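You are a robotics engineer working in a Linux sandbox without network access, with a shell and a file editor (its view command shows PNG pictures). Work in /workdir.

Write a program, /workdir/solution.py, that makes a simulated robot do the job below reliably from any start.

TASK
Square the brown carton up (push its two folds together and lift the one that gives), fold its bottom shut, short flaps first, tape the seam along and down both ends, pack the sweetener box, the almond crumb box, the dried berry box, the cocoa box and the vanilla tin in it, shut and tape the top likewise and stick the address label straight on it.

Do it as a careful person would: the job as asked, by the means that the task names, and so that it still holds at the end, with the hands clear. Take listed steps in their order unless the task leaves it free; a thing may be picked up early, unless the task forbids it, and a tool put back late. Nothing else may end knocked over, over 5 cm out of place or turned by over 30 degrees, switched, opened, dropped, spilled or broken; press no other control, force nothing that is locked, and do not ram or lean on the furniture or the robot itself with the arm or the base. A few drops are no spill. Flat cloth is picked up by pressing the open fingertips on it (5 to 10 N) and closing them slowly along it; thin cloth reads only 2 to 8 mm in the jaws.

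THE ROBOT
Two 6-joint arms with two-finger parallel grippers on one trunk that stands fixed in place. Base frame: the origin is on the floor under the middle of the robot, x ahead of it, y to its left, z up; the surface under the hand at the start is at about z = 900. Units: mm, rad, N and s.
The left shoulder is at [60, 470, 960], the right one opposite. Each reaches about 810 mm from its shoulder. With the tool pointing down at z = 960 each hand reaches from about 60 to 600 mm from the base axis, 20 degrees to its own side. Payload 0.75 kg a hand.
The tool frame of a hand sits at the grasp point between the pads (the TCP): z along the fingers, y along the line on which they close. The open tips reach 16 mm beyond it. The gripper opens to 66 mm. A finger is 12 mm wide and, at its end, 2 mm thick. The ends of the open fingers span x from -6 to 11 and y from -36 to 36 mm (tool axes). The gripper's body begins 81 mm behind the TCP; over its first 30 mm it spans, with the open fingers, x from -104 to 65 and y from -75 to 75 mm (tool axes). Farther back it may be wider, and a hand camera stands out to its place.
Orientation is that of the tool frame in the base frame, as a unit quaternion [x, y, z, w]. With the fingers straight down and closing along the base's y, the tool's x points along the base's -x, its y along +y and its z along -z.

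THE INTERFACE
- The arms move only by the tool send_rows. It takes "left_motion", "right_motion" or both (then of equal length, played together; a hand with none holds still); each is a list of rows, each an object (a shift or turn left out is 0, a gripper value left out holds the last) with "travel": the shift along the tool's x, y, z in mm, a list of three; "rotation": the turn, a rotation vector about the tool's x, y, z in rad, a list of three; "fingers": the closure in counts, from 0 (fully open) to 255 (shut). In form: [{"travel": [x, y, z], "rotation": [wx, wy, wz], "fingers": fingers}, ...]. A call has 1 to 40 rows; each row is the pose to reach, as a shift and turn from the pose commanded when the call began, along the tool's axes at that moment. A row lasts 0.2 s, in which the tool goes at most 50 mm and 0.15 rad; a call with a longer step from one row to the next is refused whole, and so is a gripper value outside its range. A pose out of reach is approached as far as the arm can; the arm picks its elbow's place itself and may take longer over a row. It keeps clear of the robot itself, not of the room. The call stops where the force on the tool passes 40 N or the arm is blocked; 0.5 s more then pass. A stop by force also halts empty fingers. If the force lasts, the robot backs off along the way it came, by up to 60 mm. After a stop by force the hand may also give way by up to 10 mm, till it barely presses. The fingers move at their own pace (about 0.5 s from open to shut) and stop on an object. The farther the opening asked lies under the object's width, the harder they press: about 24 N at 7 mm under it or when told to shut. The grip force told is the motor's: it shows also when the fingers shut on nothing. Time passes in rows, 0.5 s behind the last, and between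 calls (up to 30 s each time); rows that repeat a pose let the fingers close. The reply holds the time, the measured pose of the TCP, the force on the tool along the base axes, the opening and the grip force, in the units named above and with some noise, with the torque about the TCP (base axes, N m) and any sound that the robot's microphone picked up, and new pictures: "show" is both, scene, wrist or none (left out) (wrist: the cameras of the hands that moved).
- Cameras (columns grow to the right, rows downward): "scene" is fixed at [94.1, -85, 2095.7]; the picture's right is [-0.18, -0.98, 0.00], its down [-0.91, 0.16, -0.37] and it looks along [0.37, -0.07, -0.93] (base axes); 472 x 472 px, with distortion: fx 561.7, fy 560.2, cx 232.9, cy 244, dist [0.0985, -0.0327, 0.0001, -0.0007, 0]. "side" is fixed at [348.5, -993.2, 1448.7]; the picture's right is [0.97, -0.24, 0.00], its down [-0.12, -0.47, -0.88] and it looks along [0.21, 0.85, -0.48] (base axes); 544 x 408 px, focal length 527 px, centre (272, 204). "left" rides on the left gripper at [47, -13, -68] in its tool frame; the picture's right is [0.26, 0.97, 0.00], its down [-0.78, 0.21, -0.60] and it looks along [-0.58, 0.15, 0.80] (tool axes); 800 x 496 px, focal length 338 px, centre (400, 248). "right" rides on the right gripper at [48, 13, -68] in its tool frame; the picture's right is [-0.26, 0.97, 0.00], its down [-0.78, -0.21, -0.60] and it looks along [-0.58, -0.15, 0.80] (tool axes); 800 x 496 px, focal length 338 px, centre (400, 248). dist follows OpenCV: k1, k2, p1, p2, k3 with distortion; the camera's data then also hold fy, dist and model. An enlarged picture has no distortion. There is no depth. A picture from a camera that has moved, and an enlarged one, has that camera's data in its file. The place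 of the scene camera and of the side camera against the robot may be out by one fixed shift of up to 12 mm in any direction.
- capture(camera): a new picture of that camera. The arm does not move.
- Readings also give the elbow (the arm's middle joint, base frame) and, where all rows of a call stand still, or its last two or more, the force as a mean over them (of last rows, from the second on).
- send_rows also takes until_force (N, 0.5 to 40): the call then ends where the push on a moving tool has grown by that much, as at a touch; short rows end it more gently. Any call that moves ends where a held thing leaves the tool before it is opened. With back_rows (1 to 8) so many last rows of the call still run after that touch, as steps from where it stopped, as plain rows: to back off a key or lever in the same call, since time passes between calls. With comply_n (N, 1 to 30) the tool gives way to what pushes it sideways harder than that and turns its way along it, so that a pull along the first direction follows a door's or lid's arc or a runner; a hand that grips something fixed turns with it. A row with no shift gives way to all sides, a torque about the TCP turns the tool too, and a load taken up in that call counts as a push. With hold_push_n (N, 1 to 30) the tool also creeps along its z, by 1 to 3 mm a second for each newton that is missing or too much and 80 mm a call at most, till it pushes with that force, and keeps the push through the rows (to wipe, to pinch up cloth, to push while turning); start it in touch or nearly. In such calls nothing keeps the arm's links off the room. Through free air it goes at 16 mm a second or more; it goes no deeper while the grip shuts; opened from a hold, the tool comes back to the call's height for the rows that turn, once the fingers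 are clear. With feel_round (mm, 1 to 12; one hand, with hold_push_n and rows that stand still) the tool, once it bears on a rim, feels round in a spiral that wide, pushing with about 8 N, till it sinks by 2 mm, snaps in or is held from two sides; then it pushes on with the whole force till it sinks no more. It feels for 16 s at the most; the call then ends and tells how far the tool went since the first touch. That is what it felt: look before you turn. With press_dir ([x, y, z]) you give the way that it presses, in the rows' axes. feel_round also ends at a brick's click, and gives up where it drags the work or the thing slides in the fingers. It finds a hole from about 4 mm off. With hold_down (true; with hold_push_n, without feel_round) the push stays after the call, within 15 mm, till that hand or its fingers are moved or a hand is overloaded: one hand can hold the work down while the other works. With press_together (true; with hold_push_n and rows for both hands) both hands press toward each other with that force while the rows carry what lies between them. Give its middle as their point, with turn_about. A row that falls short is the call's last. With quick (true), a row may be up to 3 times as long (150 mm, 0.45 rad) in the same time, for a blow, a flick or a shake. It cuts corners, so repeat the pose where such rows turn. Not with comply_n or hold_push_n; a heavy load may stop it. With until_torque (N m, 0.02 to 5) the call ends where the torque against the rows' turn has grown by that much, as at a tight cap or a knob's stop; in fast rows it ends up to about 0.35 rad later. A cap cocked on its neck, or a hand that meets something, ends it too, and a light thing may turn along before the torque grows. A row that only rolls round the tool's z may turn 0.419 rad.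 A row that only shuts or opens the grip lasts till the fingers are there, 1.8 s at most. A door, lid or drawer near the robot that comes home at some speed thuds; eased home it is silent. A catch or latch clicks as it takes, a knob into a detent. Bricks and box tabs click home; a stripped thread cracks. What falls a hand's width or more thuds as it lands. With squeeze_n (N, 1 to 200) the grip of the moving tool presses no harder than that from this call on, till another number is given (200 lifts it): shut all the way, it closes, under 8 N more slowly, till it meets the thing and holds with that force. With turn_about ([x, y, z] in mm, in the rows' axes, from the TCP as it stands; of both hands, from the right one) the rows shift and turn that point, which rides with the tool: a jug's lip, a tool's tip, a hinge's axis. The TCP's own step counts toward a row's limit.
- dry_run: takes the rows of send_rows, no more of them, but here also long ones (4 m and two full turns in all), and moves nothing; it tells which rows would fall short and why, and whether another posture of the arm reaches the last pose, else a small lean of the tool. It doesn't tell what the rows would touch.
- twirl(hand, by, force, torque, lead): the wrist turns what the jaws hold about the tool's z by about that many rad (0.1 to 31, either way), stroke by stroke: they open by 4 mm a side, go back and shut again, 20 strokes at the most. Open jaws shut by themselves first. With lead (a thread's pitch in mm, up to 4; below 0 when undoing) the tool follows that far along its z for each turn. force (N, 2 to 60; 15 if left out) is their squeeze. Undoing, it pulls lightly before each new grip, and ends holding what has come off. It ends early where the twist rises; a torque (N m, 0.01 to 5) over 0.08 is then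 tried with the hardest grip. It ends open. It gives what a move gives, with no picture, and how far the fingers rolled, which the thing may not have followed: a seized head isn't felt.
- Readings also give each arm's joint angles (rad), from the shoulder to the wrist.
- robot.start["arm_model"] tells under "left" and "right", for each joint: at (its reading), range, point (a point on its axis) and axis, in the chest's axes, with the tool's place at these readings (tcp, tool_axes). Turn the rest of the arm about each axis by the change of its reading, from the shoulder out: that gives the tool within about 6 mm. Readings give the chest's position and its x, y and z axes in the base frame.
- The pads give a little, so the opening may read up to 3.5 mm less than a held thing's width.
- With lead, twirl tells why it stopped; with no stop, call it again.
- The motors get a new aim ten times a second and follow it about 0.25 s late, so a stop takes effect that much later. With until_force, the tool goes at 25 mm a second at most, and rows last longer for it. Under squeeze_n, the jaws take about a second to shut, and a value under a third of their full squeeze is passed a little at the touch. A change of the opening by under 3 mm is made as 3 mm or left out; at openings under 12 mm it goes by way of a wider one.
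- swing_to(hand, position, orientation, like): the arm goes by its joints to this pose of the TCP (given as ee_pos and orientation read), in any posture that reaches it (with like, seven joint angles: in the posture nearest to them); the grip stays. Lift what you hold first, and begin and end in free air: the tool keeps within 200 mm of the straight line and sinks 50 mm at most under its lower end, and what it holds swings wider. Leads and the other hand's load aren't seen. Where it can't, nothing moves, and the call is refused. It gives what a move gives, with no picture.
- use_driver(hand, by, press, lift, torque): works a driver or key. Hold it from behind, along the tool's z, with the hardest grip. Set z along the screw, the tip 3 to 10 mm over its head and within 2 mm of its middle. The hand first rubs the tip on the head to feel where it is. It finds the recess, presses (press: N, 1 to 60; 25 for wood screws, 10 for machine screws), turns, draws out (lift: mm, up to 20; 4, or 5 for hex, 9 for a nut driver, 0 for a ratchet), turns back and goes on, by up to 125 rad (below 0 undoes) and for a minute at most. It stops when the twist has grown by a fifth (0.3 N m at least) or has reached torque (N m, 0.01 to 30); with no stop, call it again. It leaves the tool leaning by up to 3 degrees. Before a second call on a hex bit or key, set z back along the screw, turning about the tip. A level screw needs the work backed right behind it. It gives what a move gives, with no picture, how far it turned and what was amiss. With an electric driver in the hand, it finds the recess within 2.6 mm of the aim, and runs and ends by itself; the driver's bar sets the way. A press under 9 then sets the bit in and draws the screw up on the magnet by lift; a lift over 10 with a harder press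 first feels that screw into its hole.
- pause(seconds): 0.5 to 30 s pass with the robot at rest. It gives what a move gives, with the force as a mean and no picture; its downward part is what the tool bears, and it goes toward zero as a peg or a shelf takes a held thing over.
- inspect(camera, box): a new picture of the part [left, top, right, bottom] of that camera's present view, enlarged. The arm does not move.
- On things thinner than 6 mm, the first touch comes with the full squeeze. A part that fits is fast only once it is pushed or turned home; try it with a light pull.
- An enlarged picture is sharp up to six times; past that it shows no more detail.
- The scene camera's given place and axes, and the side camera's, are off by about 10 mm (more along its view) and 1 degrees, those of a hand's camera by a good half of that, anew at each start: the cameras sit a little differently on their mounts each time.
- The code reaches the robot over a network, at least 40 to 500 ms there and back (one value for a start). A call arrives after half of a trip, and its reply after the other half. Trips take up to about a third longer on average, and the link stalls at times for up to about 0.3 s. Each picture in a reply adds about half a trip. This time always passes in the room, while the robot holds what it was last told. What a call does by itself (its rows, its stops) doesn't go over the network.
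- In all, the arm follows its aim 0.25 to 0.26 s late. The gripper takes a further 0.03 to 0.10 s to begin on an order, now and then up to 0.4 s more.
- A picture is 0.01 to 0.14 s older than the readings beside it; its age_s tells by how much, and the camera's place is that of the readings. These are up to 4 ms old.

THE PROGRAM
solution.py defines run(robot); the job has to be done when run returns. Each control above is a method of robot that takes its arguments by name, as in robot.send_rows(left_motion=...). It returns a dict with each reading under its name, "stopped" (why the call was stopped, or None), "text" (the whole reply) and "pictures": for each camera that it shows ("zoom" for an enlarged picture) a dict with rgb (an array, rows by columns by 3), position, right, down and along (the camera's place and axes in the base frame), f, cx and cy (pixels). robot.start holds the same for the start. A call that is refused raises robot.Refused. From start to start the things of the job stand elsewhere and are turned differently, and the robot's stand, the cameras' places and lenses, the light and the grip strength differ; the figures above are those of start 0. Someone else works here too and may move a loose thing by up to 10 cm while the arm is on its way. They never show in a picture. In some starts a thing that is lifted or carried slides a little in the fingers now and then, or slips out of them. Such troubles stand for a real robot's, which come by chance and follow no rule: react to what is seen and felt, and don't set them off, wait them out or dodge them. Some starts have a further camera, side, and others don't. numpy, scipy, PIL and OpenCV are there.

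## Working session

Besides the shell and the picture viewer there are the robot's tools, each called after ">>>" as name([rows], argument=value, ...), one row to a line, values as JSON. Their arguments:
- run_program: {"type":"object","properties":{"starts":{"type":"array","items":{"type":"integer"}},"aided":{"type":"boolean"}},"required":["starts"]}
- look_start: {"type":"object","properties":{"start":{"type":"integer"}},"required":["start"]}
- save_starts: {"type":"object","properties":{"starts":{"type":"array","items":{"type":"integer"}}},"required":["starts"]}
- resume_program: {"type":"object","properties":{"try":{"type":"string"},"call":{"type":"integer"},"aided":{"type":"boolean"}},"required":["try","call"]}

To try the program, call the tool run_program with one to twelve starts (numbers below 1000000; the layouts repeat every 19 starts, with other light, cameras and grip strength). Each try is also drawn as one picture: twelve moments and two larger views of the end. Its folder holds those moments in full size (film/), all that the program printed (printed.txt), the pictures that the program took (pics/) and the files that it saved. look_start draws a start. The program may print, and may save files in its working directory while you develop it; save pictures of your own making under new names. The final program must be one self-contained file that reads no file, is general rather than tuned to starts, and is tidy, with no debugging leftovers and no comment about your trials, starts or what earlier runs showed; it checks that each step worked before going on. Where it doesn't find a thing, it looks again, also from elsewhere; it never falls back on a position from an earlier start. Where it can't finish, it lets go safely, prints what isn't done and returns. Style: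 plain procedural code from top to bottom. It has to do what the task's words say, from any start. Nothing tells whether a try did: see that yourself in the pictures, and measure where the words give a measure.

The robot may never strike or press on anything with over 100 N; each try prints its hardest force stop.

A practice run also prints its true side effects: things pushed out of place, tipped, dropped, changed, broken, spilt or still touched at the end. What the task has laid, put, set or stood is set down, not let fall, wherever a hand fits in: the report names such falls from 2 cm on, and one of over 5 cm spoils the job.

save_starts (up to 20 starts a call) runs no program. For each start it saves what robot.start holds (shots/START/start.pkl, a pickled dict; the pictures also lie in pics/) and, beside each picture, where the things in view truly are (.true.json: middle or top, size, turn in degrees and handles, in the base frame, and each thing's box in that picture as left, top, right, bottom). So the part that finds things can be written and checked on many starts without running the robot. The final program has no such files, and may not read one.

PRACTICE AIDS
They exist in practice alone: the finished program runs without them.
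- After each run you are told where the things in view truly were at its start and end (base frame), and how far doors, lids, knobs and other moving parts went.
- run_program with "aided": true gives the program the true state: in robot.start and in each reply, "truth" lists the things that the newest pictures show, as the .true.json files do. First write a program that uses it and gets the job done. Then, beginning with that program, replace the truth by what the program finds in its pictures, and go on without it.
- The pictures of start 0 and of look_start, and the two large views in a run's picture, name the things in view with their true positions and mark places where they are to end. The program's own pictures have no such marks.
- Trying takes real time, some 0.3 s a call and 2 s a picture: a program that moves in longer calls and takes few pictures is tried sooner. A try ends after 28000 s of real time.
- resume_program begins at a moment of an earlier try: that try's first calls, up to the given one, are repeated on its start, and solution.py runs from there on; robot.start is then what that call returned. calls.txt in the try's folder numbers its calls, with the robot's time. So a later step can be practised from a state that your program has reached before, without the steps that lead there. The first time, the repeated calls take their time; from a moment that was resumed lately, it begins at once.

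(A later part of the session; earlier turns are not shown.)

```bash
cd /workdir && ls runs/092_start54/film runs/092_start54/pics | head -40; grep -h "calibration" runs/092_start*/log.txt | awk 'NR%2==0' | cut -c1-260; for s in 47 49 52 53 54 56 58 60 62 64 65; do echo "== $s"; awk '/CKPT tape_the_top/{f=1} f' runs/092_start$s/log.txt | grep -v "^    [0-9]* .*C\[" | cut -c1-150 | grep -v "carton\|CKPT"; done
```

```text
runs/092_start54/film:
00_0s.png
01_57s.png
02_103s.png
03_175s.png
04_276s.png
05_444s.png
06_611s.png
07_847s.png
08_1046s.png
09_1293s.png
10_1524s.png
11_1818s.png

runs/092_start54/pics:
000_left.json
000_left.png
000_right.json
000_right.png
000_scene.json
000_scene.png
000_side.json
000_side.png
002_zoom.json
002_zoom.png
003_zoom.json
003_zoom.png
005_zoom.json
005_zoom.png
008_zoom.json
008_zoom.png
010_zoom.json
010_zoom.png
012_zoom.json
012_zoom.png
016_zoom.json
016_zoom.png
018_zoom.json
018_zoom.png
021_zoom.json
   calibration 16 [-1  0  0  0  0  0  0  0  0  0  0  1  1  0  1 -1  1  0  0  1  1 -1 -4 -1  0  1  0  1  2  1 -2 -2  0  0] [ -3.1 -11.8   0.4   0.3   0.3  -0.5] [-0.  -0.1  0.1  0.3 -1.1 -2.3  3.  -1. ] [ 0.2  0.5 -0.4 -0.6 -0.7 -1.4 -1.  -0.8]
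   calibration 15 [ 0  1  0 -1 -1  0  0  0  1  0  0 -1  0  1  0  2  0  0 -1  0  1 -1  0  0  1  0 -1  0  0 -1  0  0] [ -4.  -14.3   7.4  -0.6  -0.5  -0.5] [-0.1 -0.   0.1 -0.9 -0.5 -1.5 -0.3 -0.5] [ 0.1  0.   0.5 -0.4 -2.4 -3.1 -1.   0.3]
   calibration 16 [ 2  2  0 -1 -1  0  0  0  0 -1  0  1  1  0 -1  0  1  1 -1  0  0 -1  0  0  1  1 -1  0 -1  0  0  0  1  0] [ 4.8 -4.1 -3.2  0.5 -0.2  0.4] [-1.1  0.3  0.2  2.9  0.7  2.2  3.7 -3.8] [-0.4 -0.1  0.4 -0.6  0.5  0.3  0.7 -1.8]
   calibration 15 [ 0  0  0  0  0  0  0  0  0  0  0  0  0  0 -1  2  1  0 -1  0 -1 -1  0 -1 -1  2  1 -2  0  1  1  1] [  7.6   6.4 -18.    0.4  -0.1  -0.1] [-0.3  0.3 -0.   0.3  0.9  1.   1.7 -4.8] [ 0.9  0.1 -0.3 -3.2 -0.4 -3.4 -2.3 -4.1]
   calibration 13 [-1  1  0  0  0  0  0  0  0  0  1  0  0 -1  0  0  0  0 -2  1  0  0  1  0  0  0  1  0] [ -1.4   2.4 -10.    1.3  -0.3   0.1] [ 0.5  0.3  0.3 -1.2 -0.9 -1.4  2.9 -7.7] [-0.4 -0.3  0.3  1.1  0.5  2.2 -2.8 -2.9]
   calibration 16 [ 0  0 -1  1  1  0 -1  0  0  0  2 -1  0 -1  0  0 -2  0  1  0  1  0  0  0  1  1 -1 -1  1  0 -1  0  2  0] [-1.  -7.1 16.8 -1.   1.1  0. ] [-1.5  0.3 -0.1  3.9 -0.9 -1.2  7.1 -8.8] [-0.5 -0.1 -0.1  0.1  0.  -0.6 -1.6 -4.2]
   calibration 16 [ 0  1 -2  0  0  0  1 -1  1  0  1 -1  0  0  0  1  0  2  0 -1  0  1 -1  0  0  0  0 -1  0  0  1  0  2  0] [ 10.1 -11.   -9.4  -0.3  -0.6   0.5] [-1.9  0.5 -0.1  4.5  0.3  1.2  4.2 -6.7] [-1.3  0.2 -0.2  2.2 -0.4 -3.3 -1.  -1.2]
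   calibration 15 [ 0  0  0  0  0  0  0  1  0  0  1 -2 -1  0  0  1  1  0  1  1 -1  3 -1  0  0 -1 -1  0  1  0  0  0] [ 3.6  9.9 19.   1.2 -0.2  0.1] [-0.7  0.2  0.1  1.7 -0.9 -0.7  4.3 -1.6] [-0.6  0.2  0.1  1.7 -0.8 -1.9 -5.8 -1.3]
   calibration 15 [ 0  1  1 -1  0  0  0  0  0  0  1 -1  0  1 -1 -1  0  1 -1  1  2  1  0 -1 -1 -1  0 -1  0  1  0  0] [ 5.2  2.9 -3.9  0.4  0.   0.8] [ 1.1  0.   0.  -2.5 -1.3 -2.6  1.  -1.6] [-0.8  0.1 -0.5  1.9  0.  -1.6 -2.  -3.2]
   calibration 16 [ 1  1  1  0  0  0 -1 -1  0  0  0  1 -1  0  0 -2  0  1 -1  2  0  0  1 -1  0 -1  0  0 -1  0  1 -1  0  0] [ 4.8 -3.2 -4.9 -0.4 -0.9 -1. ] [ 0.   0.3 -0.3  0.6 -2.  -6.4  5.6  0.5] [-0.1  0.2  0.4  0.7  0.9  4.4 -1.   0.4]
   calibration 16 [ 2  1  0  0  0  0  0  0  0 -1  1  0  0  0 -1  1  1  0  1  0  0 -2 -2  3  0  1  0  0  1  0  0 -2  0  0] [  6.2   6.4 -17.9   0.8  -0.3   0.2] [ 0.6 -0.1 -0.  -1.3 -1.2 -2.4  0.7 -1.3] [ 0.7  0.   0.  -2.3 -1.  -3.5 -0.1 -2.5]
   calibration 16 [-1  0  0  1  0  0  0  0  0 -1  0  1 -1  0  1  0  0  1  1 -1 -1  0  0  0  0  0 -1  0  1 -1  0  1  0  0] [ -1.6  -8.9 -11.8   0.   -0.3  -1.2] [-1.1  0.   0.   2.4  0.6  0.5  2.1 -0.3] [-0.7  0.   0.4  2.5 -1.5  0.1 -4.  -0.7]
== 47
   SEE 915 label 0.98 [521 151] 1 err [0 1] 0.5
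   SEE 918 label 0.99 [521 151] 0 err [0 1] 0.5
926 peeled l [ 379.  150. 1054.] lag [-0.2  0.1  0.1] rot 0.8 F [ 0  1 -6] w 0.0
     address label [412.0, 151.0, 1031.0] -90.0 37
   held label 0.94 [ 8.6  6.7  0.6 26.2  3.8] (array([ 4.1,  6.1, -7.6]), np.float64(-0.2360534514209931))
    over address label [381.0, -218.0, 1065.0] -139.0 30
934 laid l [ 355. -191. 1010.] lag [1.5 0.1 5.4] rot 0.8 F [ 1 -4  4] w 0.0
     address label [384.0, -222.0, 1009.0] -139.0 3
    out address label [384.0, -222.0, 1008.0] -139.0 2
    stuck address label [383.0, -221.0, 1001.0] -139.0 2
   SEE 955 label 0.98 [ 386 -220] 132 err [1 3] 0.6
== 49
   SEE 820 label 0.97 [522 249] 0 err [ 1 -1] 0.1
   SEE 823 label 0.97 [522 249] 0 err [ 1 -1] 0.3
834 peeled l [ 381.  250. 1055.] lag [1.  1.8 0.7] rot 0.5 F [ 1  1 -5] w 0.0
     address label [413.0, 252.0, 1032.0] -90.0 37
   held label 0.93 [ 6.3  8.7  0.1 26.2  2.2] (array([ 1.8,  8.6, -7.6]), np.float64(-0.4018322271422221))
    over address label [379.0, -176.0, 1066.0] -141.0 31
840 laid l [ 356. -152. 1008.] lag [2.8 0.6 3.3] rot 0.5 F [ 0 -2  2] w 0.0
     address label [382.0, -183.0, 1008.0] -141.0 1
    out address label [381.0, -182.0, 1000.0] -141.0 0
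    stuck address label [380.0, -182.0, 1000.0] -141.0 0
   SEE 861 label 0.97 [ 384 -182] 129 err [3 3] -0.1
== 52
   SEE 821 label 0.99 [520 248] 0 err [-1 -2] 0.2
   SEE 824 label 0.99 [520 248] 0 err [-1 -2] 0.1
833 peeled l [ 375.  250. 1058.] lag [-2.1  2.   4. ] rot 0.9 F [ 1  0 -6] w 0.1
     address label [411.0, 254.0, 1039.0] -90.0 38
   held label 0.78 [15.   5.   1.3 32.9  2.8] (array([13.9,  3.9, -1.7]), np.float64(0.46802995034990147))
    over address label [378.0, -172.0, 1071.0] -138.0 31
841 laid l [ 351. -150. 1013.] lag [2.3 0.1 8. ] rot 1.1 F [0 0 1] w 0.1
     address label [381.0, -179.0, 1015.0] -139.0 15
    out address label [379.0, -176.0, 1004.0] -138.0 0
    stuck address label [378.0, -177.0, 1000.0] -138.0 0
   SEE 862 label 0.96 [ 377 -177] 132 err [-1 -1] -0.1
== 53
   SEE 806 label 0.97 [518 150] 1 err [-3 -1] 0.9
   SEE 809 label 0.98 [518 150] 1 err [-3 -1] 0.7
820 peeled l [ 376.  151. 1057.] lag [-0.8  3.1  3.1] rot 0.7 F [ 1  0 -5] w 0.3
     address label [411.0, 152.0, 1037.0] -89.0 39
   held label 0.95 [ 9.7  2.4  0.1 26.6  2.9] (array([ 5.4,  2.4, -7.2]), np.float64(-0.6165647888250447))
    over address label [374.0, -219.0, 1066.0] -141.0 31
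828 laid l [ 351. -191. 1018.] lag [ 2.3  1.1 12.7] rot 1.3 F [ 1 -2  2] w 0.3
     address label [379.0, -223.0, 1016.0] -140.0 17
    out address label [375.0, -220.0, 1003.0] -139.0 0
    stuck address label [374.0, -220.0, 1000.0] -139.0 0
   SEE 849 label 0.97 [ 372 -224] 131 err [ 2 -4] 0.3
== 54
   SEE 817 label 0.99 [518 252] 0 err [-3  2] 0.5
   SEE 820 label 0.99 [518 252] 0 err [-3  2] 0.2
830 peeled l [ 377.  252. 1055.] lag [1.1 0.5 0.7] rot 0.8 F [ 1  0 -4] w 0.0
     address label [527.0, 249.0, 990.0] -90.0 2
   held label 0.03 [-36.3  17.8  20.4  75.    0.6] 0
    over address label [527.0, 249.0, 990.0] -90.0 2
   SEE 843 label 0.98 [524 251] 0 err [-3  2] 0.0
   SEE 846 label 0.99 [524 251] 0 err [-3  2] 0.1
855 peeled l [ 382.  251. 1055.] lag [ 0.6 -0.   0.8] rot 0.5 F [ 0  0 -6] w 0.0
     address label [527.0, 249.0, 990.0] -90.0 2
   held label 0.03 [-23.7  18.2  -0.5  75.   -1.7] False
    over address label [527.0, 249.0, 990.0] -90.0 2
   SEE 867 label 0.99 [524 251] 0 err [-3  2] 0.1
   SEE 870 label 0.99 [524 251] 0 err [-3  2] 0.2
879 peeled l [ 384.  251. 1055.] lag [1.5 0.3 1.3] rot 0.7 F [ 1  1 -4] w 0.0
     address label [527.0, 249.0, 990.0] -90.0 2
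   held label 0.03 [-27.3   9.2   0.   75.   -3.5] False
    over address label [527.0, 249.0, 990.0] -90.0 2
FAILED stick the label on the label could not be peeled off ['stick_label', 'fetch_label']
Stopped: the label could not be peeled off.
Not done: stick the label on
== 56
   SEE 882 label 0.99 [522 248] 0 err [ 1 -2] 0.0
   SEE 885 label 0.99 [522 248] -0 err [ 1 -2] -0.1
895 peeled l [ 383.  251. 1053.] lag [ 2.5  2.8 -1.4] rot 0.4 F [ 0  0 -5] w 0.0
     address label [535.0, 247.0, 989.0] -91.0 0
   held label 0.02 [-43.3  -7.3  24.6  78.3 -11.7] 0
    over address label [535.0, 247.0, 989.0] -91.0 0
   SEE 906 label 0.98 [536 246] -1 err [ 1 -1] 0.2
   SEE 909 label 0.98 [536 246] -1 err [ 1 -1] 0.4
919 peeled l [ 397.  249. 1053.] lag [ 3.1  1.3 -0.9] rot 0.8 F [ 0  0 -6] w 0.2
     address label [432.0, 245.0, 1035.0] -90.0 39
   held label 0.95 [11.7 -0.7 -0.7 26.3  1.9] (array([ 7.3, -0.1, -7.4]), np.float64(-1.1056397842462502))
    over address label [371.0, -186.0, 1077.0] -140.0 30
925 laid l [ 353. -152. 1010.] lag [2.9 0.1 4.9] rot 0.6 F [0 0 1] w 0.2
     address label [378.0, -189.0, 1014.0] -138.0 14
    out address label [375.0, -186.0, 1003.0] -139.0 0
    stuck address label [375.0, -186.0, 1001.0] -139.0 1
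   SEE 946 label 0.96 [ 376 -186] 131 err [1 1] -0.3
== 58
   SEE 757 label 0.99 [523 150] 0 err [2 0] 0.0
   SEE 760 label 0.99 [523 150] 0 err [2 0] 0.0
769 peeled l [ 382.  150. 1052.] lag [ 1.   0.5 -2. ] rot 0.3 F [ 1  0 -5] w 0.0
     address label [412.0, 150.0, 1029.0] -89.0 39
   held label 0.85 [10.  -4.6 -2.2 32.5 -5.8] (array([ 8.7, -2.7, -2.1]), np.float64(-0.4863845713645105))
    over address label [391.0, -231.0, 1067.0] -140.0 31
776 laid l [ 372. -205. 1007.] lag [ 2.4 -1.2  1.5] rot 0.3 F [  3 -10   1] w 0.0
     address label [399.0, -236.0, 1009.0] -140.0 3
    out address label [397.0, -234.0, 1003.0] -140.0 0
    stuck address label [397.0, -234.0, 1001.0] -140.0 0
   SEE 797 label 0.97 [ 398 -235] 130 err [2 0] 0.1
== 60
   SEE 809 label 0.99 [571 201] 0 err [0 1] 0.1
   SEE 812 label 0.99 [571 201] 0 err [0 1] 0.1
822 peeled l [ 431.  202. 1055.] lag [1.1 2.  1.1] rot 0.6 F [ 1  0 -4] w 0.0
     address label [464.0, 201.0, 1033.0] -90.0 38
   held label 0.94 [ 8.4  5.   1.2 28.   4.3] (array([ 4.8,  4. , -5.9]), np.float64(0.0938021735629917))
    over address label [427.0, -185.0, 1054.0] -142.0 32
830 laid l [ 403. -160. 1010.] lag [ 2.5 -0.2  5.4] rot 0.6 F [-1 -1  4] w 0.0
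     address label [431.0, -193.0, 1008.0] -142.0 1
    out address label [430.0, -192.0, 1000.0] -142.0 0
    stuck address label [429.0, -192.0, 1000.0] -142.0 1
   SEE 851 label 0.97 [ 429 -191] 128 err [-1  1] 0.4
== 62
   SEE 779 label 0.97 [521 158] 1 err [-1  3] 0.2
   SEE 782 label 0.97 [521 157] 1 err [-1  2] 0.2
792 peeled l [ 380.  156. 1055.] lag [0.4 1.7 0.6] rot 0.6 F [ 1  0 -5] w 0.0
     address label [415.0, 153.0, 1030.0] -89.0 36
   held label 0.94 [11.1  2.5  0.6 26.3  3.8] (array([ 6.7,  1.9, -7.4]), np.float64(-0.2355727998640944))
    over address label [390.0, -224.0, 1061.0] -143.0 31
800 laid l [ 365. -191. 1010.] lag [ 1.8 -1.1  4.8] rot 0.7 F [ 2 -9  5] w 0.0
     address label [393.0, -230.0, 1007.0] -142.0 0
    out address label [392.0, -227.0, 1009.0] -143.0 1
    stuck address label [391.0, -227.0, 1000.0] -143.0 0
   SEE 821 label 0.98 [ 392 -226] 128 err [0 1] 0.5
== 64
   SEE 817 label 0.96 [521 147] 0 err [ 0 -3] 0.4
   SEE 820 label 0.96 [521 147] 0 err [ 0 -3] 0.0
831 peeled l [ 380.  147. 1052.] lag [ 1.2 -0.2 -2. ] rot 0.5 F [ 0  0 -5] w 0.0
     address label [414.0, 151.0, 1024.0] -89.0 40
   held label 0.93 [10.7 -1.7  0.1 27.9 -3.1] (array([ 7. , -1.8, -6. ]), np.float64(0.8641617090936649))
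    over address label [381.0, -225.0, 1060.0] -141.0 31
839 laid l [ 356. -196. 1010.] lag [1.6 0.3 5.3] rot 0.8 F [ 0 -1  4] w 0.0
     address label [387.0, -229.0, 1007.0] -142.0 1
    out address label [386.0, -228.0, 1003.0] -142.0 1
    stuck address label [386.0, -228.0, 1000.0] -142.0 1
   SEE 860 label 0.97 [ 387 -229] 128 err [2 0] -0.2
== 65
   SEE 739 label 0.97 [491 135] -0 err [-2  0] 0.6
   SEE 742 label 0.98 [491 135] -0 err [-2  0] 0.7
750 peeled l [ 349.  136. 1053.] lag [-0.3 -0.3 -1.3] rot 0.6 F [ 0  0 -5] w 0.0
     address label [383.0, 137.0, 1027.0] -91.0 39
   held label 0.93 [ 7.6  7.   0.2 25.4  3.3] (array([ 2.8,  6.9, -8.2]), np.float64(-0.5760990059792164))
    over address label [383.0, -229.0, 1063.0] -143.0 31
758 laid l [ 357. -203. 1011.] lag [ 2.1 -0.9  5.6] rot 0.9 F [ 2 -9  4] w 0.0
     address label [385.0, -237.0, 1007.0] -142.0 0
    out address label [384.0, -235.0, 1002.0] -142.0 0
    stuck address label [383.0, -236.0, 1000.0] -142.0 1
   SEE 779 label 0.96 [ 385 -236] 128 err [1 2] 0.4
```

```bash
cd /workdir && cat src/b_world.py; sed -n '816,835p' runs/092_start54/calls.txt | cut -c1-250
```

```text
# ---------------------------------------------------------------- the things

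TABLE = 900.0
WALL, FLAP, CARD = 96.0, 72.0, 3.0
LONG_WALL, SHORT_WALL = 210.0, 145.0    # from fold to fold
HALF_LENGTH, HALF_WIDTH = 107.0, 74.0   # from the carton's middle to the middle of its walls
LID = {'bottom': 171.0, 'top': 101.0}   # height of that end of the carton while it is up
LONG_HINGE, SHORT_HINGE = -1.5, -5.5    # the hinges' heights against that
FLOOR = 7.0
SEAM = range(-95, 100, 10)
FAR, LEFT_END, NEAR, RIGHT_END = range(4)   # the order in which walls and flaps are listed
FLAT_REACH = WALL / 2 + FLAP            # from the flat carton's middle line to its flaps' edges
FLAT_HALF = (LONG_WALL + SHORT_WALL) / 2
FLAT = vec(2 * FLAT_REACH, 2 * FLAT_HALF + 4, 7)

# Length, width and height of each item, and its place in the carton (across, along).
ITEMS = {'sweetener box': (vec(85, 48, 36), (31, -50)),
         'almond crumb box': (vec(85, 48, 36), (31, 50)),
         'dried berry box': (vec(62, 42, 34), (-36, -63)),
         'cocoa box': (vec(62, 42, 34), (-36, 63)),
         'vanilla tin': (vec(43, 43, 40), (-36, 0))}
BOARD = vec(300, 320, 14)
LABEL = vec(114, 76)
LABEL_HEIGHT = 89.0

# The tape gun's frame: x from the handle to the roller, z along the roller.
ROLL, ROLL_RADIUS = vec(37, 9, 0), 54.0
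ROLLER, ROLLER_RADIUS = vec(141.5, -50.4, 0), 12.0
HANDLE = vec(-38, -18.6, -14)
GUN_HEIGHT, GUN_WEIGHT = 29.0, 2.7
GUN_GIVE = 0.008   # degrees by which it turns in the fingers for each N mm


def level(point, z):
    return vec(point[0], point[1], z)


def flat_frame(x, y, azimuth, z=TABLE):
    return vec(x, y, z), rz(azimuth)


def standing(frame, size, *offset):
    """A block that stands on a frame's origin, or at an offset from it."""
    return block(at(frame, *(offset or (0, 0, 0))) + UP * size[2] / 2, frame[1], size)


def on_flap(half, hinge, angle, radius, outside=0):
    """Distance from the carton's middle, and height, of a point of a flap bent inward."""
    return (half - radius * sin(angle) + outside * cos(angle),
            hinge + radius * cos(angle) + outside * sin(angle))


def carton_blocks(frame, end, angles, shear=0):
    """The carton's walls, and its upper flaps at their angles."""
    walls, flaps = [], []
    for k, angle in enumerate(angles):
        half, length, hinge = ((HALF_WIDTH, HALF_LENGTH, LONG_HINGE), (HALF_LENGTH, HALF_WIDTH, SHORT_HINGE))[k % 2]
        axes, top = frame[1] @ rz(90 * k + shear * (k % 2)), LID[end] + hinge
        foot = frame[0] + half * frame[1] @ rz(90 * k + shear * (1 - k % 2))[:, 0]
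        out, up = on_flap(0, top, angle, FLAP / 2)
        walls.append(standing((foot, axes), (CARD, 2 * length, top)))
        flaps.append(block(at((foot, axes), out, 0, up), axes @ ry(-angle), (CARD, 2 * length - 5, FLAP)))
    return walls + flaps


def packed_boxes():
    return [standing(S['carton'], size[[1, 0, 2]] + (12, 12, 0), *place, FLOOR)
            for name, (size, place) in ITEMS.items() if name not in S and 'carton' in S]


def surroundings(but=None):
    """The table, the things behind the board and the things of the job beside the carton, as blocks."""
    behind = vec(S['board'][0][0] + BOARD[0] / 2 + 25, 0, TABLE), ry(30)
    return [block((S['edge'] + 500, 0, TABLE - 50), np.eye(3), (1000, 3000, 100)),
            block(at(behind, 50, 0, 150), behind[1], (100, 3000, 400)),
            standing(S['board'], BOARD),
            standing(S['label'], (120, 118, LABEL_HEIGHT), 26, 0, -LABEL_HEIGHT),
            block(S['label'][0], S['label'][1], (*LABEL, 4)),
            standing(S['gun'], (307, 125, 2 * GUN_HEIGHT), 0, 0, -GUN_HEIGHT),
            *(standing(S[name], size) for name, (size, _) in ITEMS.items() if name != but and name in S)]

816 1704.6 s inspect
817 1706.7 s inspect
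818 1711.9 s send_rows
819 1713.5 s send_rows
820 1713.5 s inspect
821 1714.7 s send_rows
822 1715.5 s send_rows
823 1716.3 s send_rows
824 1717.8 s send_rows
825 1718.6 s send_rows
826 1719.8 s send_rows
827 1720.6 s send_rows
828 1721.6 s send_rows
829 1723.8 s send_rows
830 1725.8 s send_rows
831 1726.7 s send_rows
832 1730.3 s send_rows
833 1731.7 s send_rows
834 1732.5 s send_rows
835 1733.3 s send_rows
```

```bash
cd /workdir && for s in 47 49 52 53 54 55 56 58 60 62 64 65; do f=runs/092_start$s/log.txt; echo "== $s $(grep calibration $f | sed 's/.*\] \[\(.*\)\] \[\(.*\)\] \[\(.*\)\]/\1|\2|\3/' | awk -F'|' '{n=split($1,a," ");m=split($2,b," ");k=split($3,c," "); printf "cam %s L %s R %s;  ", a[3], b[m], c[k]}') $(grep -m1 'CKPT find' $f | cut -c1-40)"; grep -h " press l\| table \| stop l\|seam l\|far flap l" $f | cut -c1-110; done; sed -n '40,66p' runs/092_start55/calls.txt
```

```text
== 47 cam 2.2 L -0.2 R 0.9;  cam 0.4 L -1. R -0.8;   CKPT find_the_things 62 t 120.3 cpu 8 02
101 press l [ 386. -185.  917.] lag [ 1.5 -1.4  7.6] rot 0.9 F [-3  6 15] w 0.0
101 table -2.5 r [ 327. -334.  926.] lag [0.3 1.1 4.6] rot 0.5 F [-6 -3 15] w 64.4
112 stop l [ 411. -172.  915.] lag [ 4.6 -0.1  5.8] rot 0.6 F [-4  7 14] w 0.0
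    seam l in carton [  6.   72.7 179.6] lag [ 1.7  2.5 -0.4] F [-2 -4 31]
    far flap l in carton [ 57.8  60.  180.6] lag [-3.8  2.6 -0.2] F [ 0 -5 25]
    seam l in carton [  9.3  70.3 179.5] lag [ 4.2  0.9 -0.3] F [ -6 -16  35]
    far flap l in carton [ 58.6  60.3 180.4] lag [-4.4  3.2 -0.3] F [ 0 10 17]
    seam l in carton [ 11.4  71.4 108.5] lag [10.   0.2  0.1] F [ 3  5 25]
    far flap l in carton [ 55.4  61.5 108.9] lag [-4.1  2.1 -0.6] F [ 0  5 24]
== 49 cam 8. L -0.3 R 2.2;  cam 7.4 L -0.5 R 0.3;   CKPT find_the_things 63 t 139.6 cpu 9 02
89 press l [ 418. -158.  917.] lag [-1.1 -1.2  7.8] rot 0.9 F [  5 -10  15] w 0.0
89 table -0.6 r [ 336. -297.  928.] lag [2.3 2.2 6.6] rot 0.9 F [-7 -1 15] w 64.6
101 stop l [406. -77. 913.] lag [-1.3 -2.7  3.8] rot 0.6 F [ 1 -1 14] w 0.0
    seam l in carton [  9.6  71.9 178.6] lag [ 6.   2.1 -0.3] F [ 2  5 23]
    far flap l in carton [ 57.4  60.2 178.6] lag [-5.4  4.1 -0.4] F [ 0  5 20]
    seam l in carton [  7.   70.5 106.9] lag [ 5.   0.5 -0.3] F [-3 -6 31]
    far flap l in carton [ 57.4  58.7 107. ] lag [-2.8  0.1  0.1] F [ 0 -3 25]
== 52 cam 0.4 L 0.2 R 0.4;  cam -3.2 L -3.8 R -1.8;   CKPT find_the_things 61 t 127.8 cpu 9 02
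74 press l [ 385. -172.  905.] lag [-2.8  4.3 -3.6] rot 1.1 F [-3  5  7] w 0.0
74 table -4.2 r [ 354. -317.  924.] lag [-0.5  2.5  8.2] rot 1.6 F [-11  -6  20] w 64.3
86 stop l [402. -72. 902.] lag [-3.1  1.2 -6.5] rot 0.9 F [ 1 -3  9] w 0.0
    seam l in carton [  6.5  72.  168.2] lag [ 6.8 -0.5 -0.6] F [-2 -5 28]
    far flap l in carton [ 58.9  61.8 168.6] lag [ 1.3  1.2 -0.4] F [ -1 -11  24]
    seam l in carton [ 2.5 71.5 96.9] lag [ 3.7 -1.9 -0.4] F [-1 -1 29]
    far flap l in carton [56.9 58.6 96.6] lag [-0.5 -1.8 -0.2] F [ 0 -6 25]
== 53 cam -14. L -0.1 R -0.3;  cam -18. L -4.8 R -4.1;   CKPT find_the_things 61 t 124.4 cpu 10 0
88 press l [ 368. -188.  905.] lag [ 1.   0.8 -3.9] rot 0.6 F [ 0 -2 13] w 0.0
88 table -2.6 r [ 336. -345.  926.] lag [1.6 2.4 4.6] rot 1.0 F [-6  0 15] w 64.5
98 stop l [ 394. -173.  904.] lag [ 1.   1.  -4.8] rot 0.4 F [ 0  3 10] w 0.0
    seam l in carton [  6.5  73.  168.6] lag [ 7.2  3.7 -0.5] F [ -7 -17  34]
    far flap l in carton [ 51.6  61.4 169.1] lag [-4.5  2.6 -0.5] F [ 0 13 17]
    seam l in carton [ 0.5 69.9 97.1] lag [ 3.8 -2.4 -0.5] F [ -5 -12  33]
    far flap l in carton [49.2 59.5 97.3] lag [-5.6 -0.8 -0.4] F [  0 -15  27]
== 54 cam -7.3 L -0.4 R -0.4;  cam -10. L -7.7 R -2.9;   CKPT find_the_things 60 t 117.8 cpu 8 02
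73 press l [ 385. -171.  900.] lag [-2.4  5.5 -9. ] rot 1.7 F [ 4 -6  7] w 0.0
73 table -3.5 r [ 355. -317.  925.] lag [0.3 3.  8.9] rot 1.6 F [-9 -4 19] w 64.7
83 stop l [403. -69. 898.] lag [ -2.   2. -11.] rot 1.4 F [-3  5  9] w 0.0
    seam l in carton [  8.9  75.7 163.1] lag [10.2  2.2 -0.6] F [ -7 -14  33]
    far flap l in carton [ 55.6  63.9 164.3] lag [-1.2  2.2 -0.5] F [  0 -11  27]
    seam l in carton [ 2.5 73.4 91.3] lag [ 3.9 -0.6 -0.6] F [ -7 -13  34]
    far flap l in carton [53.3 62.2 92.5] lag [-3.3  0.2 -0.6] F [  0 -10  27]
== 55 cam 19.4 L -1.2 R -1.9;  cam 16.8 L -8.8 R -4.2;   CKPT find_the_things 61 t 109.1 cpu 8 02
87 press l [ 368. -198.  898.] lag [ -0.4   1.8 -11. ] rot 1.4 F [ 3 -7 12] w 0.0
87 table -4.0 r [ 335. -343.  924.] lag [-0.7  0.3  8.4] rot 1.4 F [-21  -8  32] w 63.9
99 stop l [ 393. -170.  896.] lag [ -0.4   2.6 -12.6] rot 1.9 F [-3 10  6] w 0.0
    seam l in carton [ 10.9  78.5 161.3] lag [ 7.9  5.6 -0. ] F [ -4 -12  26]
    far flap l in carton [ 60.4  66.1 162. ] lag [ 0.2  6.3 -0.3] F [  0 -10  18]
== 56 cam -4.7 L -0. R -0.7;  cam -9.4 L -6.7 R -1.2;   CKPT find_the_things 63 t 143.5 cpu 9 02
75 press l [ 389. -171.  902.] lag [-2.   4.5 -6.9] rot 1.2 F [  6 -10   7] w 0.0
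75 table -0.8 r [ 358. -320.  928.] lag [ 1.6 -0.6  6.6] rot 1.1 F [-11  -3  17] w 64.4
87 stop l [406. -72. 899.] lag [-1.5  1.9 -9.6] rot 0.8 F [ 5 -8 12] w 0.0
    seam l in carton [  8.5  71.2 165.4] lag [ 6.9 -0.7 -3. ] F [-4 -9 29]
    far flap l in carton [ 56.6  59.3 166.5] lag [-2.5 -0.7 -0.4] F [  0 -10  24]
    seam l in carton [ 3.6 69.9 93.8] lag [ 2.6 -0.4 -0.2] F [ -4 -10  33]
    far flap l in carton [57.1 58.8 94.6] lag [-2.   0.1 -0.5] F [ 0  4 22]
== 58 cam 20.5 L 0.1 R -0.2;  cam 19. L -1.6 R -1.3;   CKPT find_the_things 63 t 116.7 cpu 9 02
75 press l [ 403. -170.  911.] lag [2.5 1.1 2.3] rot 0.9 F [-1  6 15] w 0.0
75 table -2.5 r [ 313. -321.  926.] lag [1.2 2.2 4.7] rot 0.8 F [-6 -1 14] w 64.8
87 stop l [ 395. -173.  909.] lag [0.9 0.4 0.4] rot 0.6 F [ 0  3 11] w 0.0
    seam l in carton [  6.3  73.  175.3] lag [ 5.5  2.9 -0.4] F [ 0 -2 31]
    far flap l in carton [ 52.   61.5 173.6] lag [-6.8  3.5 -0.1] F [-1 18 15]
    seam l in carton [  3.1  70.7 103.7] lag [ 4.1 -0.3 -0.5] F [-1 -1 32]
    far flap l in carton [ 54.9  62.4 101.8] lag [-2.1  3.3 -0.3] F [ 0 11 18]
== 60 cam -1.7 L -0.5 R -1.4;  cam -3.9 L -1.6 R -3.2;   CKPT find_the_things 64 t 113.5 cpu 9 02
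88 press l [ 392. -194.  919.] lag [-1.2 -3.   9.6] rot 0.8 F [-3  7 15] w 0.0
88 table -1.8 r [ 390. -337.  926.] lag [1.2 0.9 5.3] rot 0.6 F [-2 -2  9] w 65.5
100 stop l [ 456. -123.  916.] lag [-0.4 -1.5  6.7] rot 0.7 F [-4  3 11] w 0.0
    seam l in carton [  3.8  74.9 180.1] lag [ 2.9  3.  -0.9] F [ 1 20 19]
    far flap l in carton [ 57.7  62.3 182.7] lag [-1.4  1.5 -0.4] F [  2 -13  23]
    seam l in carton [  1.1  71.9 108.8] lag [ 1.2  0.8 -0.3] F [ 0  4 27]
    far flap l in carton [ 53.9  62.5 109.9] lag [-4.1  2.9 -0.6] F [-1  6 17]
== 62 cam -3.1 L 0.4 R 1.9;  cam -4.9 L 0.5 R 0.4;   CKPT find_the_things 62 t 115.9 cpu 9 02
87 press l [ 360. -199.  916.] lag [ 0.3 -2.3  6.7] rot 0.5 F [-3  5 13] w 0.0
87 table -1.6 r [ 343. -356.  927.] lag [2.1 1.6 5.6] rot 0.7 F [-7 -1 15] w 65.0
99 stop l [ 403. -173.  914.] lag [-1.8 -2.4  5.5] rot 1.1 F [ 5 -9 15] w 0.0
    seam l in carton [  7.8  74.9 179.1] lag [ 4.8  4.7 -0.2] F [ 2  9 23]
    far flap l in carton [ 57.   61.3 179.5] lag [-4.   3.3 -0.2] F [ 0 -4 24]
    seam l in carton [  1.9  73.1 107.9] lag [ 1.9  1.4 -0. ] F [ -3 -10  31]
    far flap l in carton [ 53.3  62.8 107.5] lag [-4.8  2.6 -0.4] F [-2 15 19]
== 64 cam -14.8 L -0.6 R 0.3;  cam -17.9 L -1.3 R -2.5;   CKPT find_the_things 63 t 125.4 cpu 9 02
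114 press l [ 380. -189.  916.] lag [-1.3  0.6  6.7] rot 0.4 F [  6 -11  14] w 0.0
114 table -2.4 r [ 332. -344.  926.] lag [1.3 0.3 4.6] rot 0.6 F [-4  0 11] w 65.4
126 stop l [ 392. -176.  914.] lag [-0.5 -0.5  4.6] rot 0.9 F [  7 -15  13] w 0.0
    seam l in carton [  6.4  73.2 178.6] lag [ 5.3  3.  -0.2] F [ 0 -1 26]
    far flap l in carton [ 56.5  60.3 178.6] lag [-2.7  1.9 -0.4] F [ 0 -5 24]
    seam l in carton [  6.3  70.4 106.9] lag [ 6.2  0.1 -0.5] F [ 1  8 28]
    far flap l in carton [ 62.   61.1 106.2] lag [ 4.   3.  -0.3] F [ 0  2 20]
== 65 cam -10.5 L 0.6 R 0.6;  cam -11.8 L -0.3 R -0.7;   CKPT find_the_things 63 t 128.7 cpu 9 02
104 press l [ 384. -185.  916.] lag [2.8 1.2 6.9] rot 1.1 F [ 3 -7 19] w 0.0
104 table -1.0 r [ 334. -354.  927.] lag [-0.5  2.1  6.3] rot 1.1 F [-7 -2 15] w 65.0
116 stop l [ 392. -190.  915.] lag [-0.6 -3.8  5.6] rot 0.3 F [ 5 -8 15] w 0.0
    seam l in carton [  4.8  74.8 179.3] lag [ 1.9  5.1 -0.6] F [ 0 -2 29]
    far flap l in carton [ 57.2  64.2 179.9] lag [-3.4  3.1 -0.2] F [ 0 16 16]
    seam l in carton [  4.8  72.4 108.1] lag [ 4.5  1.  -0.2] F [ 1  1 27]
    far flap l in carton [ 53.8  62.5 108.1] lag [-4.1  3.3  0. ] F [ 0 20 20]
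40 69.4 s inspect
41 74.3 s send_rows
42 79.0 s send_rows
43 79.7 s inspect
44 80.3 s inspect
45 80.7 s inspect
46 86.2 s send_rows
47 87.9 s send_rows
48 88.7 s send_rows
49 90.9 s send_rows
50 95.6 s send_rows
51 99.0 s send_rows
52 100.6 s send_rows
53 101.3 s send_rows
54 102.1 s send_rows
55 102.8 s send_rows
56 103.6 s send_rows
57 105.6 s send_rows
58 109.1 s send_rows
59 110.0 s inspect
60 110.6 s inspect
61 111.0 s inspect
62 111.8 s inspect
63 115.4 s send_rows
64 116.7 s send_rows
65 117.5 s send_rows
66 118.2 s send_rows
```

```bash
cd /workdir && for s in 47 49 52 53 54 55 56 58 60 62 64 65; do echo "$s: $(sed -n '38,64p' runs/092_start$s/calls.txt | awk '{d=$2-p; p=$2; printf "%s%.1f ", substr($4,1,1), d}' | cut -d' ' -f2-)"; done; cat dev/seam1.py | head -30; ls runs/092_start55/v_* | sed -n 18,32p; cat dev/dry.py | head -70
```

```text
47: i0.3 s6.5 i0.8 i0.9 i0.8 s6.0 s2.1 s1.0 s1.0 s1.2 s1.0 s2.5 s5.2 s3.5 s1.8 s1.0 s1.0 s1.1 s1.0 s2.2 s3.7 i0.8 i1.0 i0.8 i1.2 s3.1 
49: s5.0 i0.4 s7.3 i1.5 i1.1 i1.0 s5.7 s2.1 s1.2 s1.1 s1.2 s1.3 s2.5 s4.5 s4.2 s2.0 s1.1 s1.2 s1.1 s1.1 s2.4 s4.2 i1.1 i1.1 i1.0 i1.3 
52: i0.3 s5.4 s4.0 i0.8 i0.9 i0.8 s5.4 s2.0 s1.0 s1.1 s2.2 s4.4 s4.4 s1.8 s1.1 s1.0 s1.0 s1.0 s2.2 s4.5 i0.8 i0.9 i0.8 i1.3 s6.9 s2.1 
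53: s1.6 i0.3 s5.5 s3.9 i1.4 i1.0 i0.8 s6.0 s2.0 s1.0 s1.0 s2.5 s5.2 s3.8 s1.8 s1.1 s1.0 s1.0 s2.2 s3.8 i1.1 i1.0 i0.8 i1.2 s4.0 s1.6 
54: s3.7 s4.2 i0.1 s4.5 i0.6 i0.5 i0.4 s5.0 s1.8 s1.0 s2.0 s4.2 s4.2 s1.6 s0.8 s0.7 s0.8 s2.0 s4.2 i0.7 i0.6 i0.4 i1.0 s6.2 s1.8 s0.9 
55: s3.1 i0.1 s4.9 s4.7 i0.7 i0.6 i0.4 s5.5 s1.7 s0.8 s2.2 s4.7 s3.4 s1.6 s0.7 s0.8 s0.7 s0.8 s2.0 s3.5 i0.9 i0.6 i0.4 i0.8 s3.6 s1.3 
56: i0.3 s8.2 s1.6 i0.3 s5.7 s4.1 i0.8 i0.9 i0.8 s5.3 s2.1 s0.9 s2.2 s4.4 s4.4 s1.9 s0.9 s1.0 s1.1 s1.0 s2.2 s4.5 i1.1 i0.9 i0.7 i1.3 
58: s1.6 i0.1 s4.9 s3.8 i1.3 i0.6 i0.4 s5.6 s1.8 s0.8 s0.8 s0.8 s2.2 s5.2 s3.8 s1.6 s0.9 s0.8 s0.8 s0.8 s2.0 s4.1 i0.6 i0.7 i0.5 i1.0 
60: s1.4 i0.1 s5.0 s3.8 i0.6 i0.6 i0.5 s5.4 s1.8 s0.8 s1.0 s0.8 s0.9 s2.2 s4.6 s4.0 s1.8 s0.8 s0.9 s0.7 s0.9 s2.0 s4.2 i0.8 i0.6 i0.5 
62: i0.2 s6.2 i0.8 i0.8 i0.7 s5.9 s2.0 s1.0 s0.9 s1.0 s0.9 s2.4 s5.0 s3.6 s1.8 s0.9 s1.0 s0.9 s1.0 s2.2 s3.7 i1.0 i0.8 i0.7 i1.1 s3.9 
64: i0.3 s6.1 s3.4 i0.9 i0.9 i0.7 s6.0 s2.4 s1.0 s1.0 s1.1 s1.0 s2.6 s5.3 s3.0 s1.8 s1.0 s1.1 s1.0 s1.0 s2.2 s3.1 i0.8 i1.0 i0.8 i1.2 
65: i0.4 s5.3 s4.0 i0.9 i1.0 i0.8 s5.6 s2.3 s1.1 s1.2 s1.1 s1.1 s2.7 s4.9 s4.1 s1.9 s1.1 s1.0 s1.1 s1.1 s2.2 s4.1 i0.9 i1.0 i0.9 i1.3 
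import pickle,glob,re,cv2,numpy as np
G={}; exec(open('solution.py').read(),G); S=G['S']; np.set_printoptions(precision=2,suppress=True,linewidth=220)
def load(f):
    d=pickle.load(open(f,'rb')); S.clear(); S.update(d['state']); S['read']=d['read']; p=dict(d['pic']); p['rgb']=cv2.imdecode(p['rgb'],1); return G['as_view'](p,d['cam'])
if __name__=='__main__':
  for d in sorted(glob.glob('runs/09[01]_*')):
    last=None
    for l in open(d+'/log.txt'):
        m=re.match(r' +SEE (\d+) carton \S+ \[ *(-?\d+) +(-?\d+)\] (-?\d+)',l)
        if m: last=[int(x) for x in m.groups()]
        if l.startswith('   bare'):
            v=load(f'{d}/v_{last[0]:04d}_see_carton.pkl'); fr=G['flat_frame'](*last[1:]); lid=G['LID'][S['end']]
            def rgb(a,b): return np.array(cv2.mean(v['rgb'],G['paint'](v,[G['corners'](G['standing'](fr,(8,8,1),a,b,lid))]))[:3])
            c=np.array([(rgb(-9,b)+rgb(9,b))/2 for b in G['SEAM']]); s=np.array([(rgb(-45,b)+rgb(45,b))/2 for b in G['SEAM']])
            print(d[5:],S['end'][0],l.strip()[:40],'card',s.mean(0)); print('   R ',(100*(c[:,0]/s[:,0]-1)).astype(int)); print('   RG',(100*(c[:,0]/c[:,1]-s[:,0]/s[:,1])).astype(int))
runs/092_start55/v_0038_sight_fingertips.pkl
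runs/092_start55/v_0040_sight_fingertips.pkl
runs/092_start55/v_0043_survey.pkl
runs/092_start55/v_0044_survey.pkl
runs/092_start55/v_0045_see_board.pkl
runs/092_start55/v_0059_survey.pkl
runs/092_start55/v_0060_survey.pkl
runs/092_start55/v_0061_see_board.pkl
runs/092_start55/v_0062_see_flat.pkl
runs/092_start55/v_0076_see_flat.pkl
runs/092_start55/v_0092_see_flat.pkl
runs/092_start55/v_0120_see_carton.pkl
runs/092_start55/v_0131_see_carton.pkl
runs/092_start55/v_0143_see_carton.pkl
runs/092_start55/v_0161_see_carton.pkl
"dry.py [starts]: runs ../solution.py against a kinematic stand-in; reports reach and clearance"
import sys,os,io,json,glob,pickle,contextlib,traceback,numpy as np
from scipy.spatial.transform import Rotation as Rot
src=open('/workdir/solution.py').read(); code=compile(src,'solution.py','exec'); L=src.split('\n')
os.makedirs('/tmp/dry',exist_ok=True); os.chdir('/tmp/dry')
ALL=os.environ.get('ALL'); OLD=('pinch_upper_layer','push_folds_together','touch_down')
V='-v' in sys.argv; starts=[int(a) for a in sys.argv[1:] if a!='-v'] or [0,1,2,3,4,5,6,7,8,9,10,11,12,14,15]
def segd(a,b,c,d):
    P=a+(b-a)*np.linspace(0,1,12)[:,None]; Q=c+(d-c)*np.linspace(0,1,12)[:,None]
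    return np.linalg.norm(P[:,None]-Q[None],axis=2).min()
for s in starts:
    G={}; exec(code,G); S=G['S']
    st=pickle.load(open(f'/workdir/shots/{s}/start.pkl','rb')); tr={}
    for f in glob.glob(f'/workdir/shots/{s}/pics/*.true.json'):
        t=json.load(open(f))
        for x in (t if isinstance(t,list) else t['things']): tr[x['name']]=x
    c=tr['sweetener box']['centre']
    tr.setdefault('red tape gun',{'name':'red tape gun','centre':[c[0]-92,c[1]-646,929],'yaw':0})
    st['truth']=list(tr.values()); clock=[0]
    class R:
        start=st
        class Refused(Exception): pass
        def rd(s):
            r={'text':'','stopped':None,'truth':[],'t':clock[0]}
            for h in('left','right'):
                q=S[h]['q']-S['error'][h][:6]; p,Rm=G['forward'](h,q)[:2]; w=S[h]['goal'][2]; r[h+'_ee_pos']=p-Rm[:,2]*16; r[h+'_orientation']=Rot.from_matrix(Rm).as_quat(); r[h+'_joint angles']=np.insert(q,2,0); r[h+'_grip_width']=w
            return r
        def send_rows(s,**k): clock[0]+=.9+.2*len(next(iter(k.values()))); return s.rd()
        def pause(s,seconds): clock[0]+=seconds; return s.rd()
    worst={}
    def stepname():
        names=[f.name for f in traceback.extract_stack() if f.filename=='solution.py' and f.name not in('play','move','swing','jaws','settle','park','run','<lambda>','dry_roll')]
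        return names[-1] if names else 'run'
    def pts(h,p,Rm,w):
        P=G['hand_points'](h,w); P[:,:3]=p+P[:,:3]@Rm.T; q=G['inverse'](h,p,Rm)
        if q is not None:
            _,_,e,wr=G['forward'](h,q); P=np.vstack([P,[[*(wr+(e-wr)*t),38] for t in np.linspace(.1,1,8)]])
        return P
    def dev_path(paths):
        if 'vanilla tin' not in S and 'carton' not in S: return
        nm=stepname(); n=len(next(iter(paths.values())))
        def put(k,d):
            if d<worst.get((nm,k),999): worst[nm,k]=d
        for i in sorted({*range(0,n,2),n-1}):
            P={}
            for h in('left','right'):
                p,Rm,w=G['in_full'](paths[h][i],S[h]['goal'])[:3] if h in paths else S[h]['goal'][:3]; R2=G['within_reach'](h,p,Rm); P[h]=pts(h,p,R2,w)
                if h in paths: put(h[0]+'lean',-np.degrees(np.linalg.norm(G['rotvec'](Rm.T@R2)))*10+30)
            put('arms',(np.linalg.norm(P['left'][:,None,:3]-P['right'][None,:,:3],axis=2)-P['left'][:,None,3]-P['right'][None,:,3]).min())
            fr=[f for f,_ in traceback.walk_stack(None) if f.f_code.co_name in('pick','relay','put_in')]; but=fr[0].f_locals['name'] if fr else None
            obs=dict(zip(['table','back','board','feeder','label','gun']+[n[:5] for n in G['ITEMS'] if n in S and n!=but],G['surroundings'](but)))
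            if nm in('take_gun','put_gun_back','lay_tape','roll','withdraw_gun','find_roller'): del obs['gun']
            if nm in('lay_tape','roll','withdraw_gun','find_roller') and 'right' in paths:
                p,Rm=paths['right'][i][:2]; Gm=Rm@G['GRIP'].T; o=p-Gm@G['HANDLE']
                gp=np.array([[*(o+Gm@G['vec'](37+54*np.cos(a),9+54*np.sin(a),z)),0] for a in np.arange(0,6.3,.4) for z in(-29,29)]+[[*(o+Gm@G['vec'](x,-18.6,0)),18] for x in(-140,-100,-60)]+[[*(o+Gm@G['vec'](141.5,-50.4,z)),12] for z in(-20,20)])
                for k,ob in obs.items(): put('G'+k,G['distance'](gp,ob))
                if nm=='find_roller': put('Gcarton',min(G['distance'](gp,b) for b in G['carton_blocks'](S['carton'],'bottom' if S.get('step',0)<5 else 'top',(52,90)*2)))
                put('Gleft%d'%(round(G['local'](S['carton'],o+Gm@G['ROLLER'])[1]/20)*20),(np.linalg.norm(P['left'][:,None,:3]-gp[None,:,:3],axis=2)-P['left'][:,None,3]-gp[None,:,3]).min())
            if 'label' in nm: del obs['label']
            for h in paths:
                for k,o in obs.items(): put(h[0]+k,G['distance'](P[h][np.r_[12:72,84:len(P[h])]],o))
    G['dev_path']=dev_path
    G['holds']=G['holds_item']=G['still_there']=lambda *a: True
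    vec,ff=G['vec'],G['flat_frame']; made=[]
    def item(n): t=tr[n]; return ff(*t['centre'][:2],G['wrap'](t['yaw']+90,180),t['centre'][2]-G['ITEMS'][n][0][2]/2)
    def find(what,finder,centre,radius,reach,view=None):
        clock[0]+=1+3*(what=='carton'); caller=sys._getframe(1); L_=caller.f_locals
        if what=='flat carton':
            t=tr['brown carton']; return G['nudged'](L_['expected'],0,-177.5,0) if L_.get('expected') else G['nudged'](ff(*t['centre'][:2],t['yaw']+90),0,105-177.5,0)
        if what=='board': i=item('sweetener box'); return G['at'](i,-90,45,-14),i[1]
```

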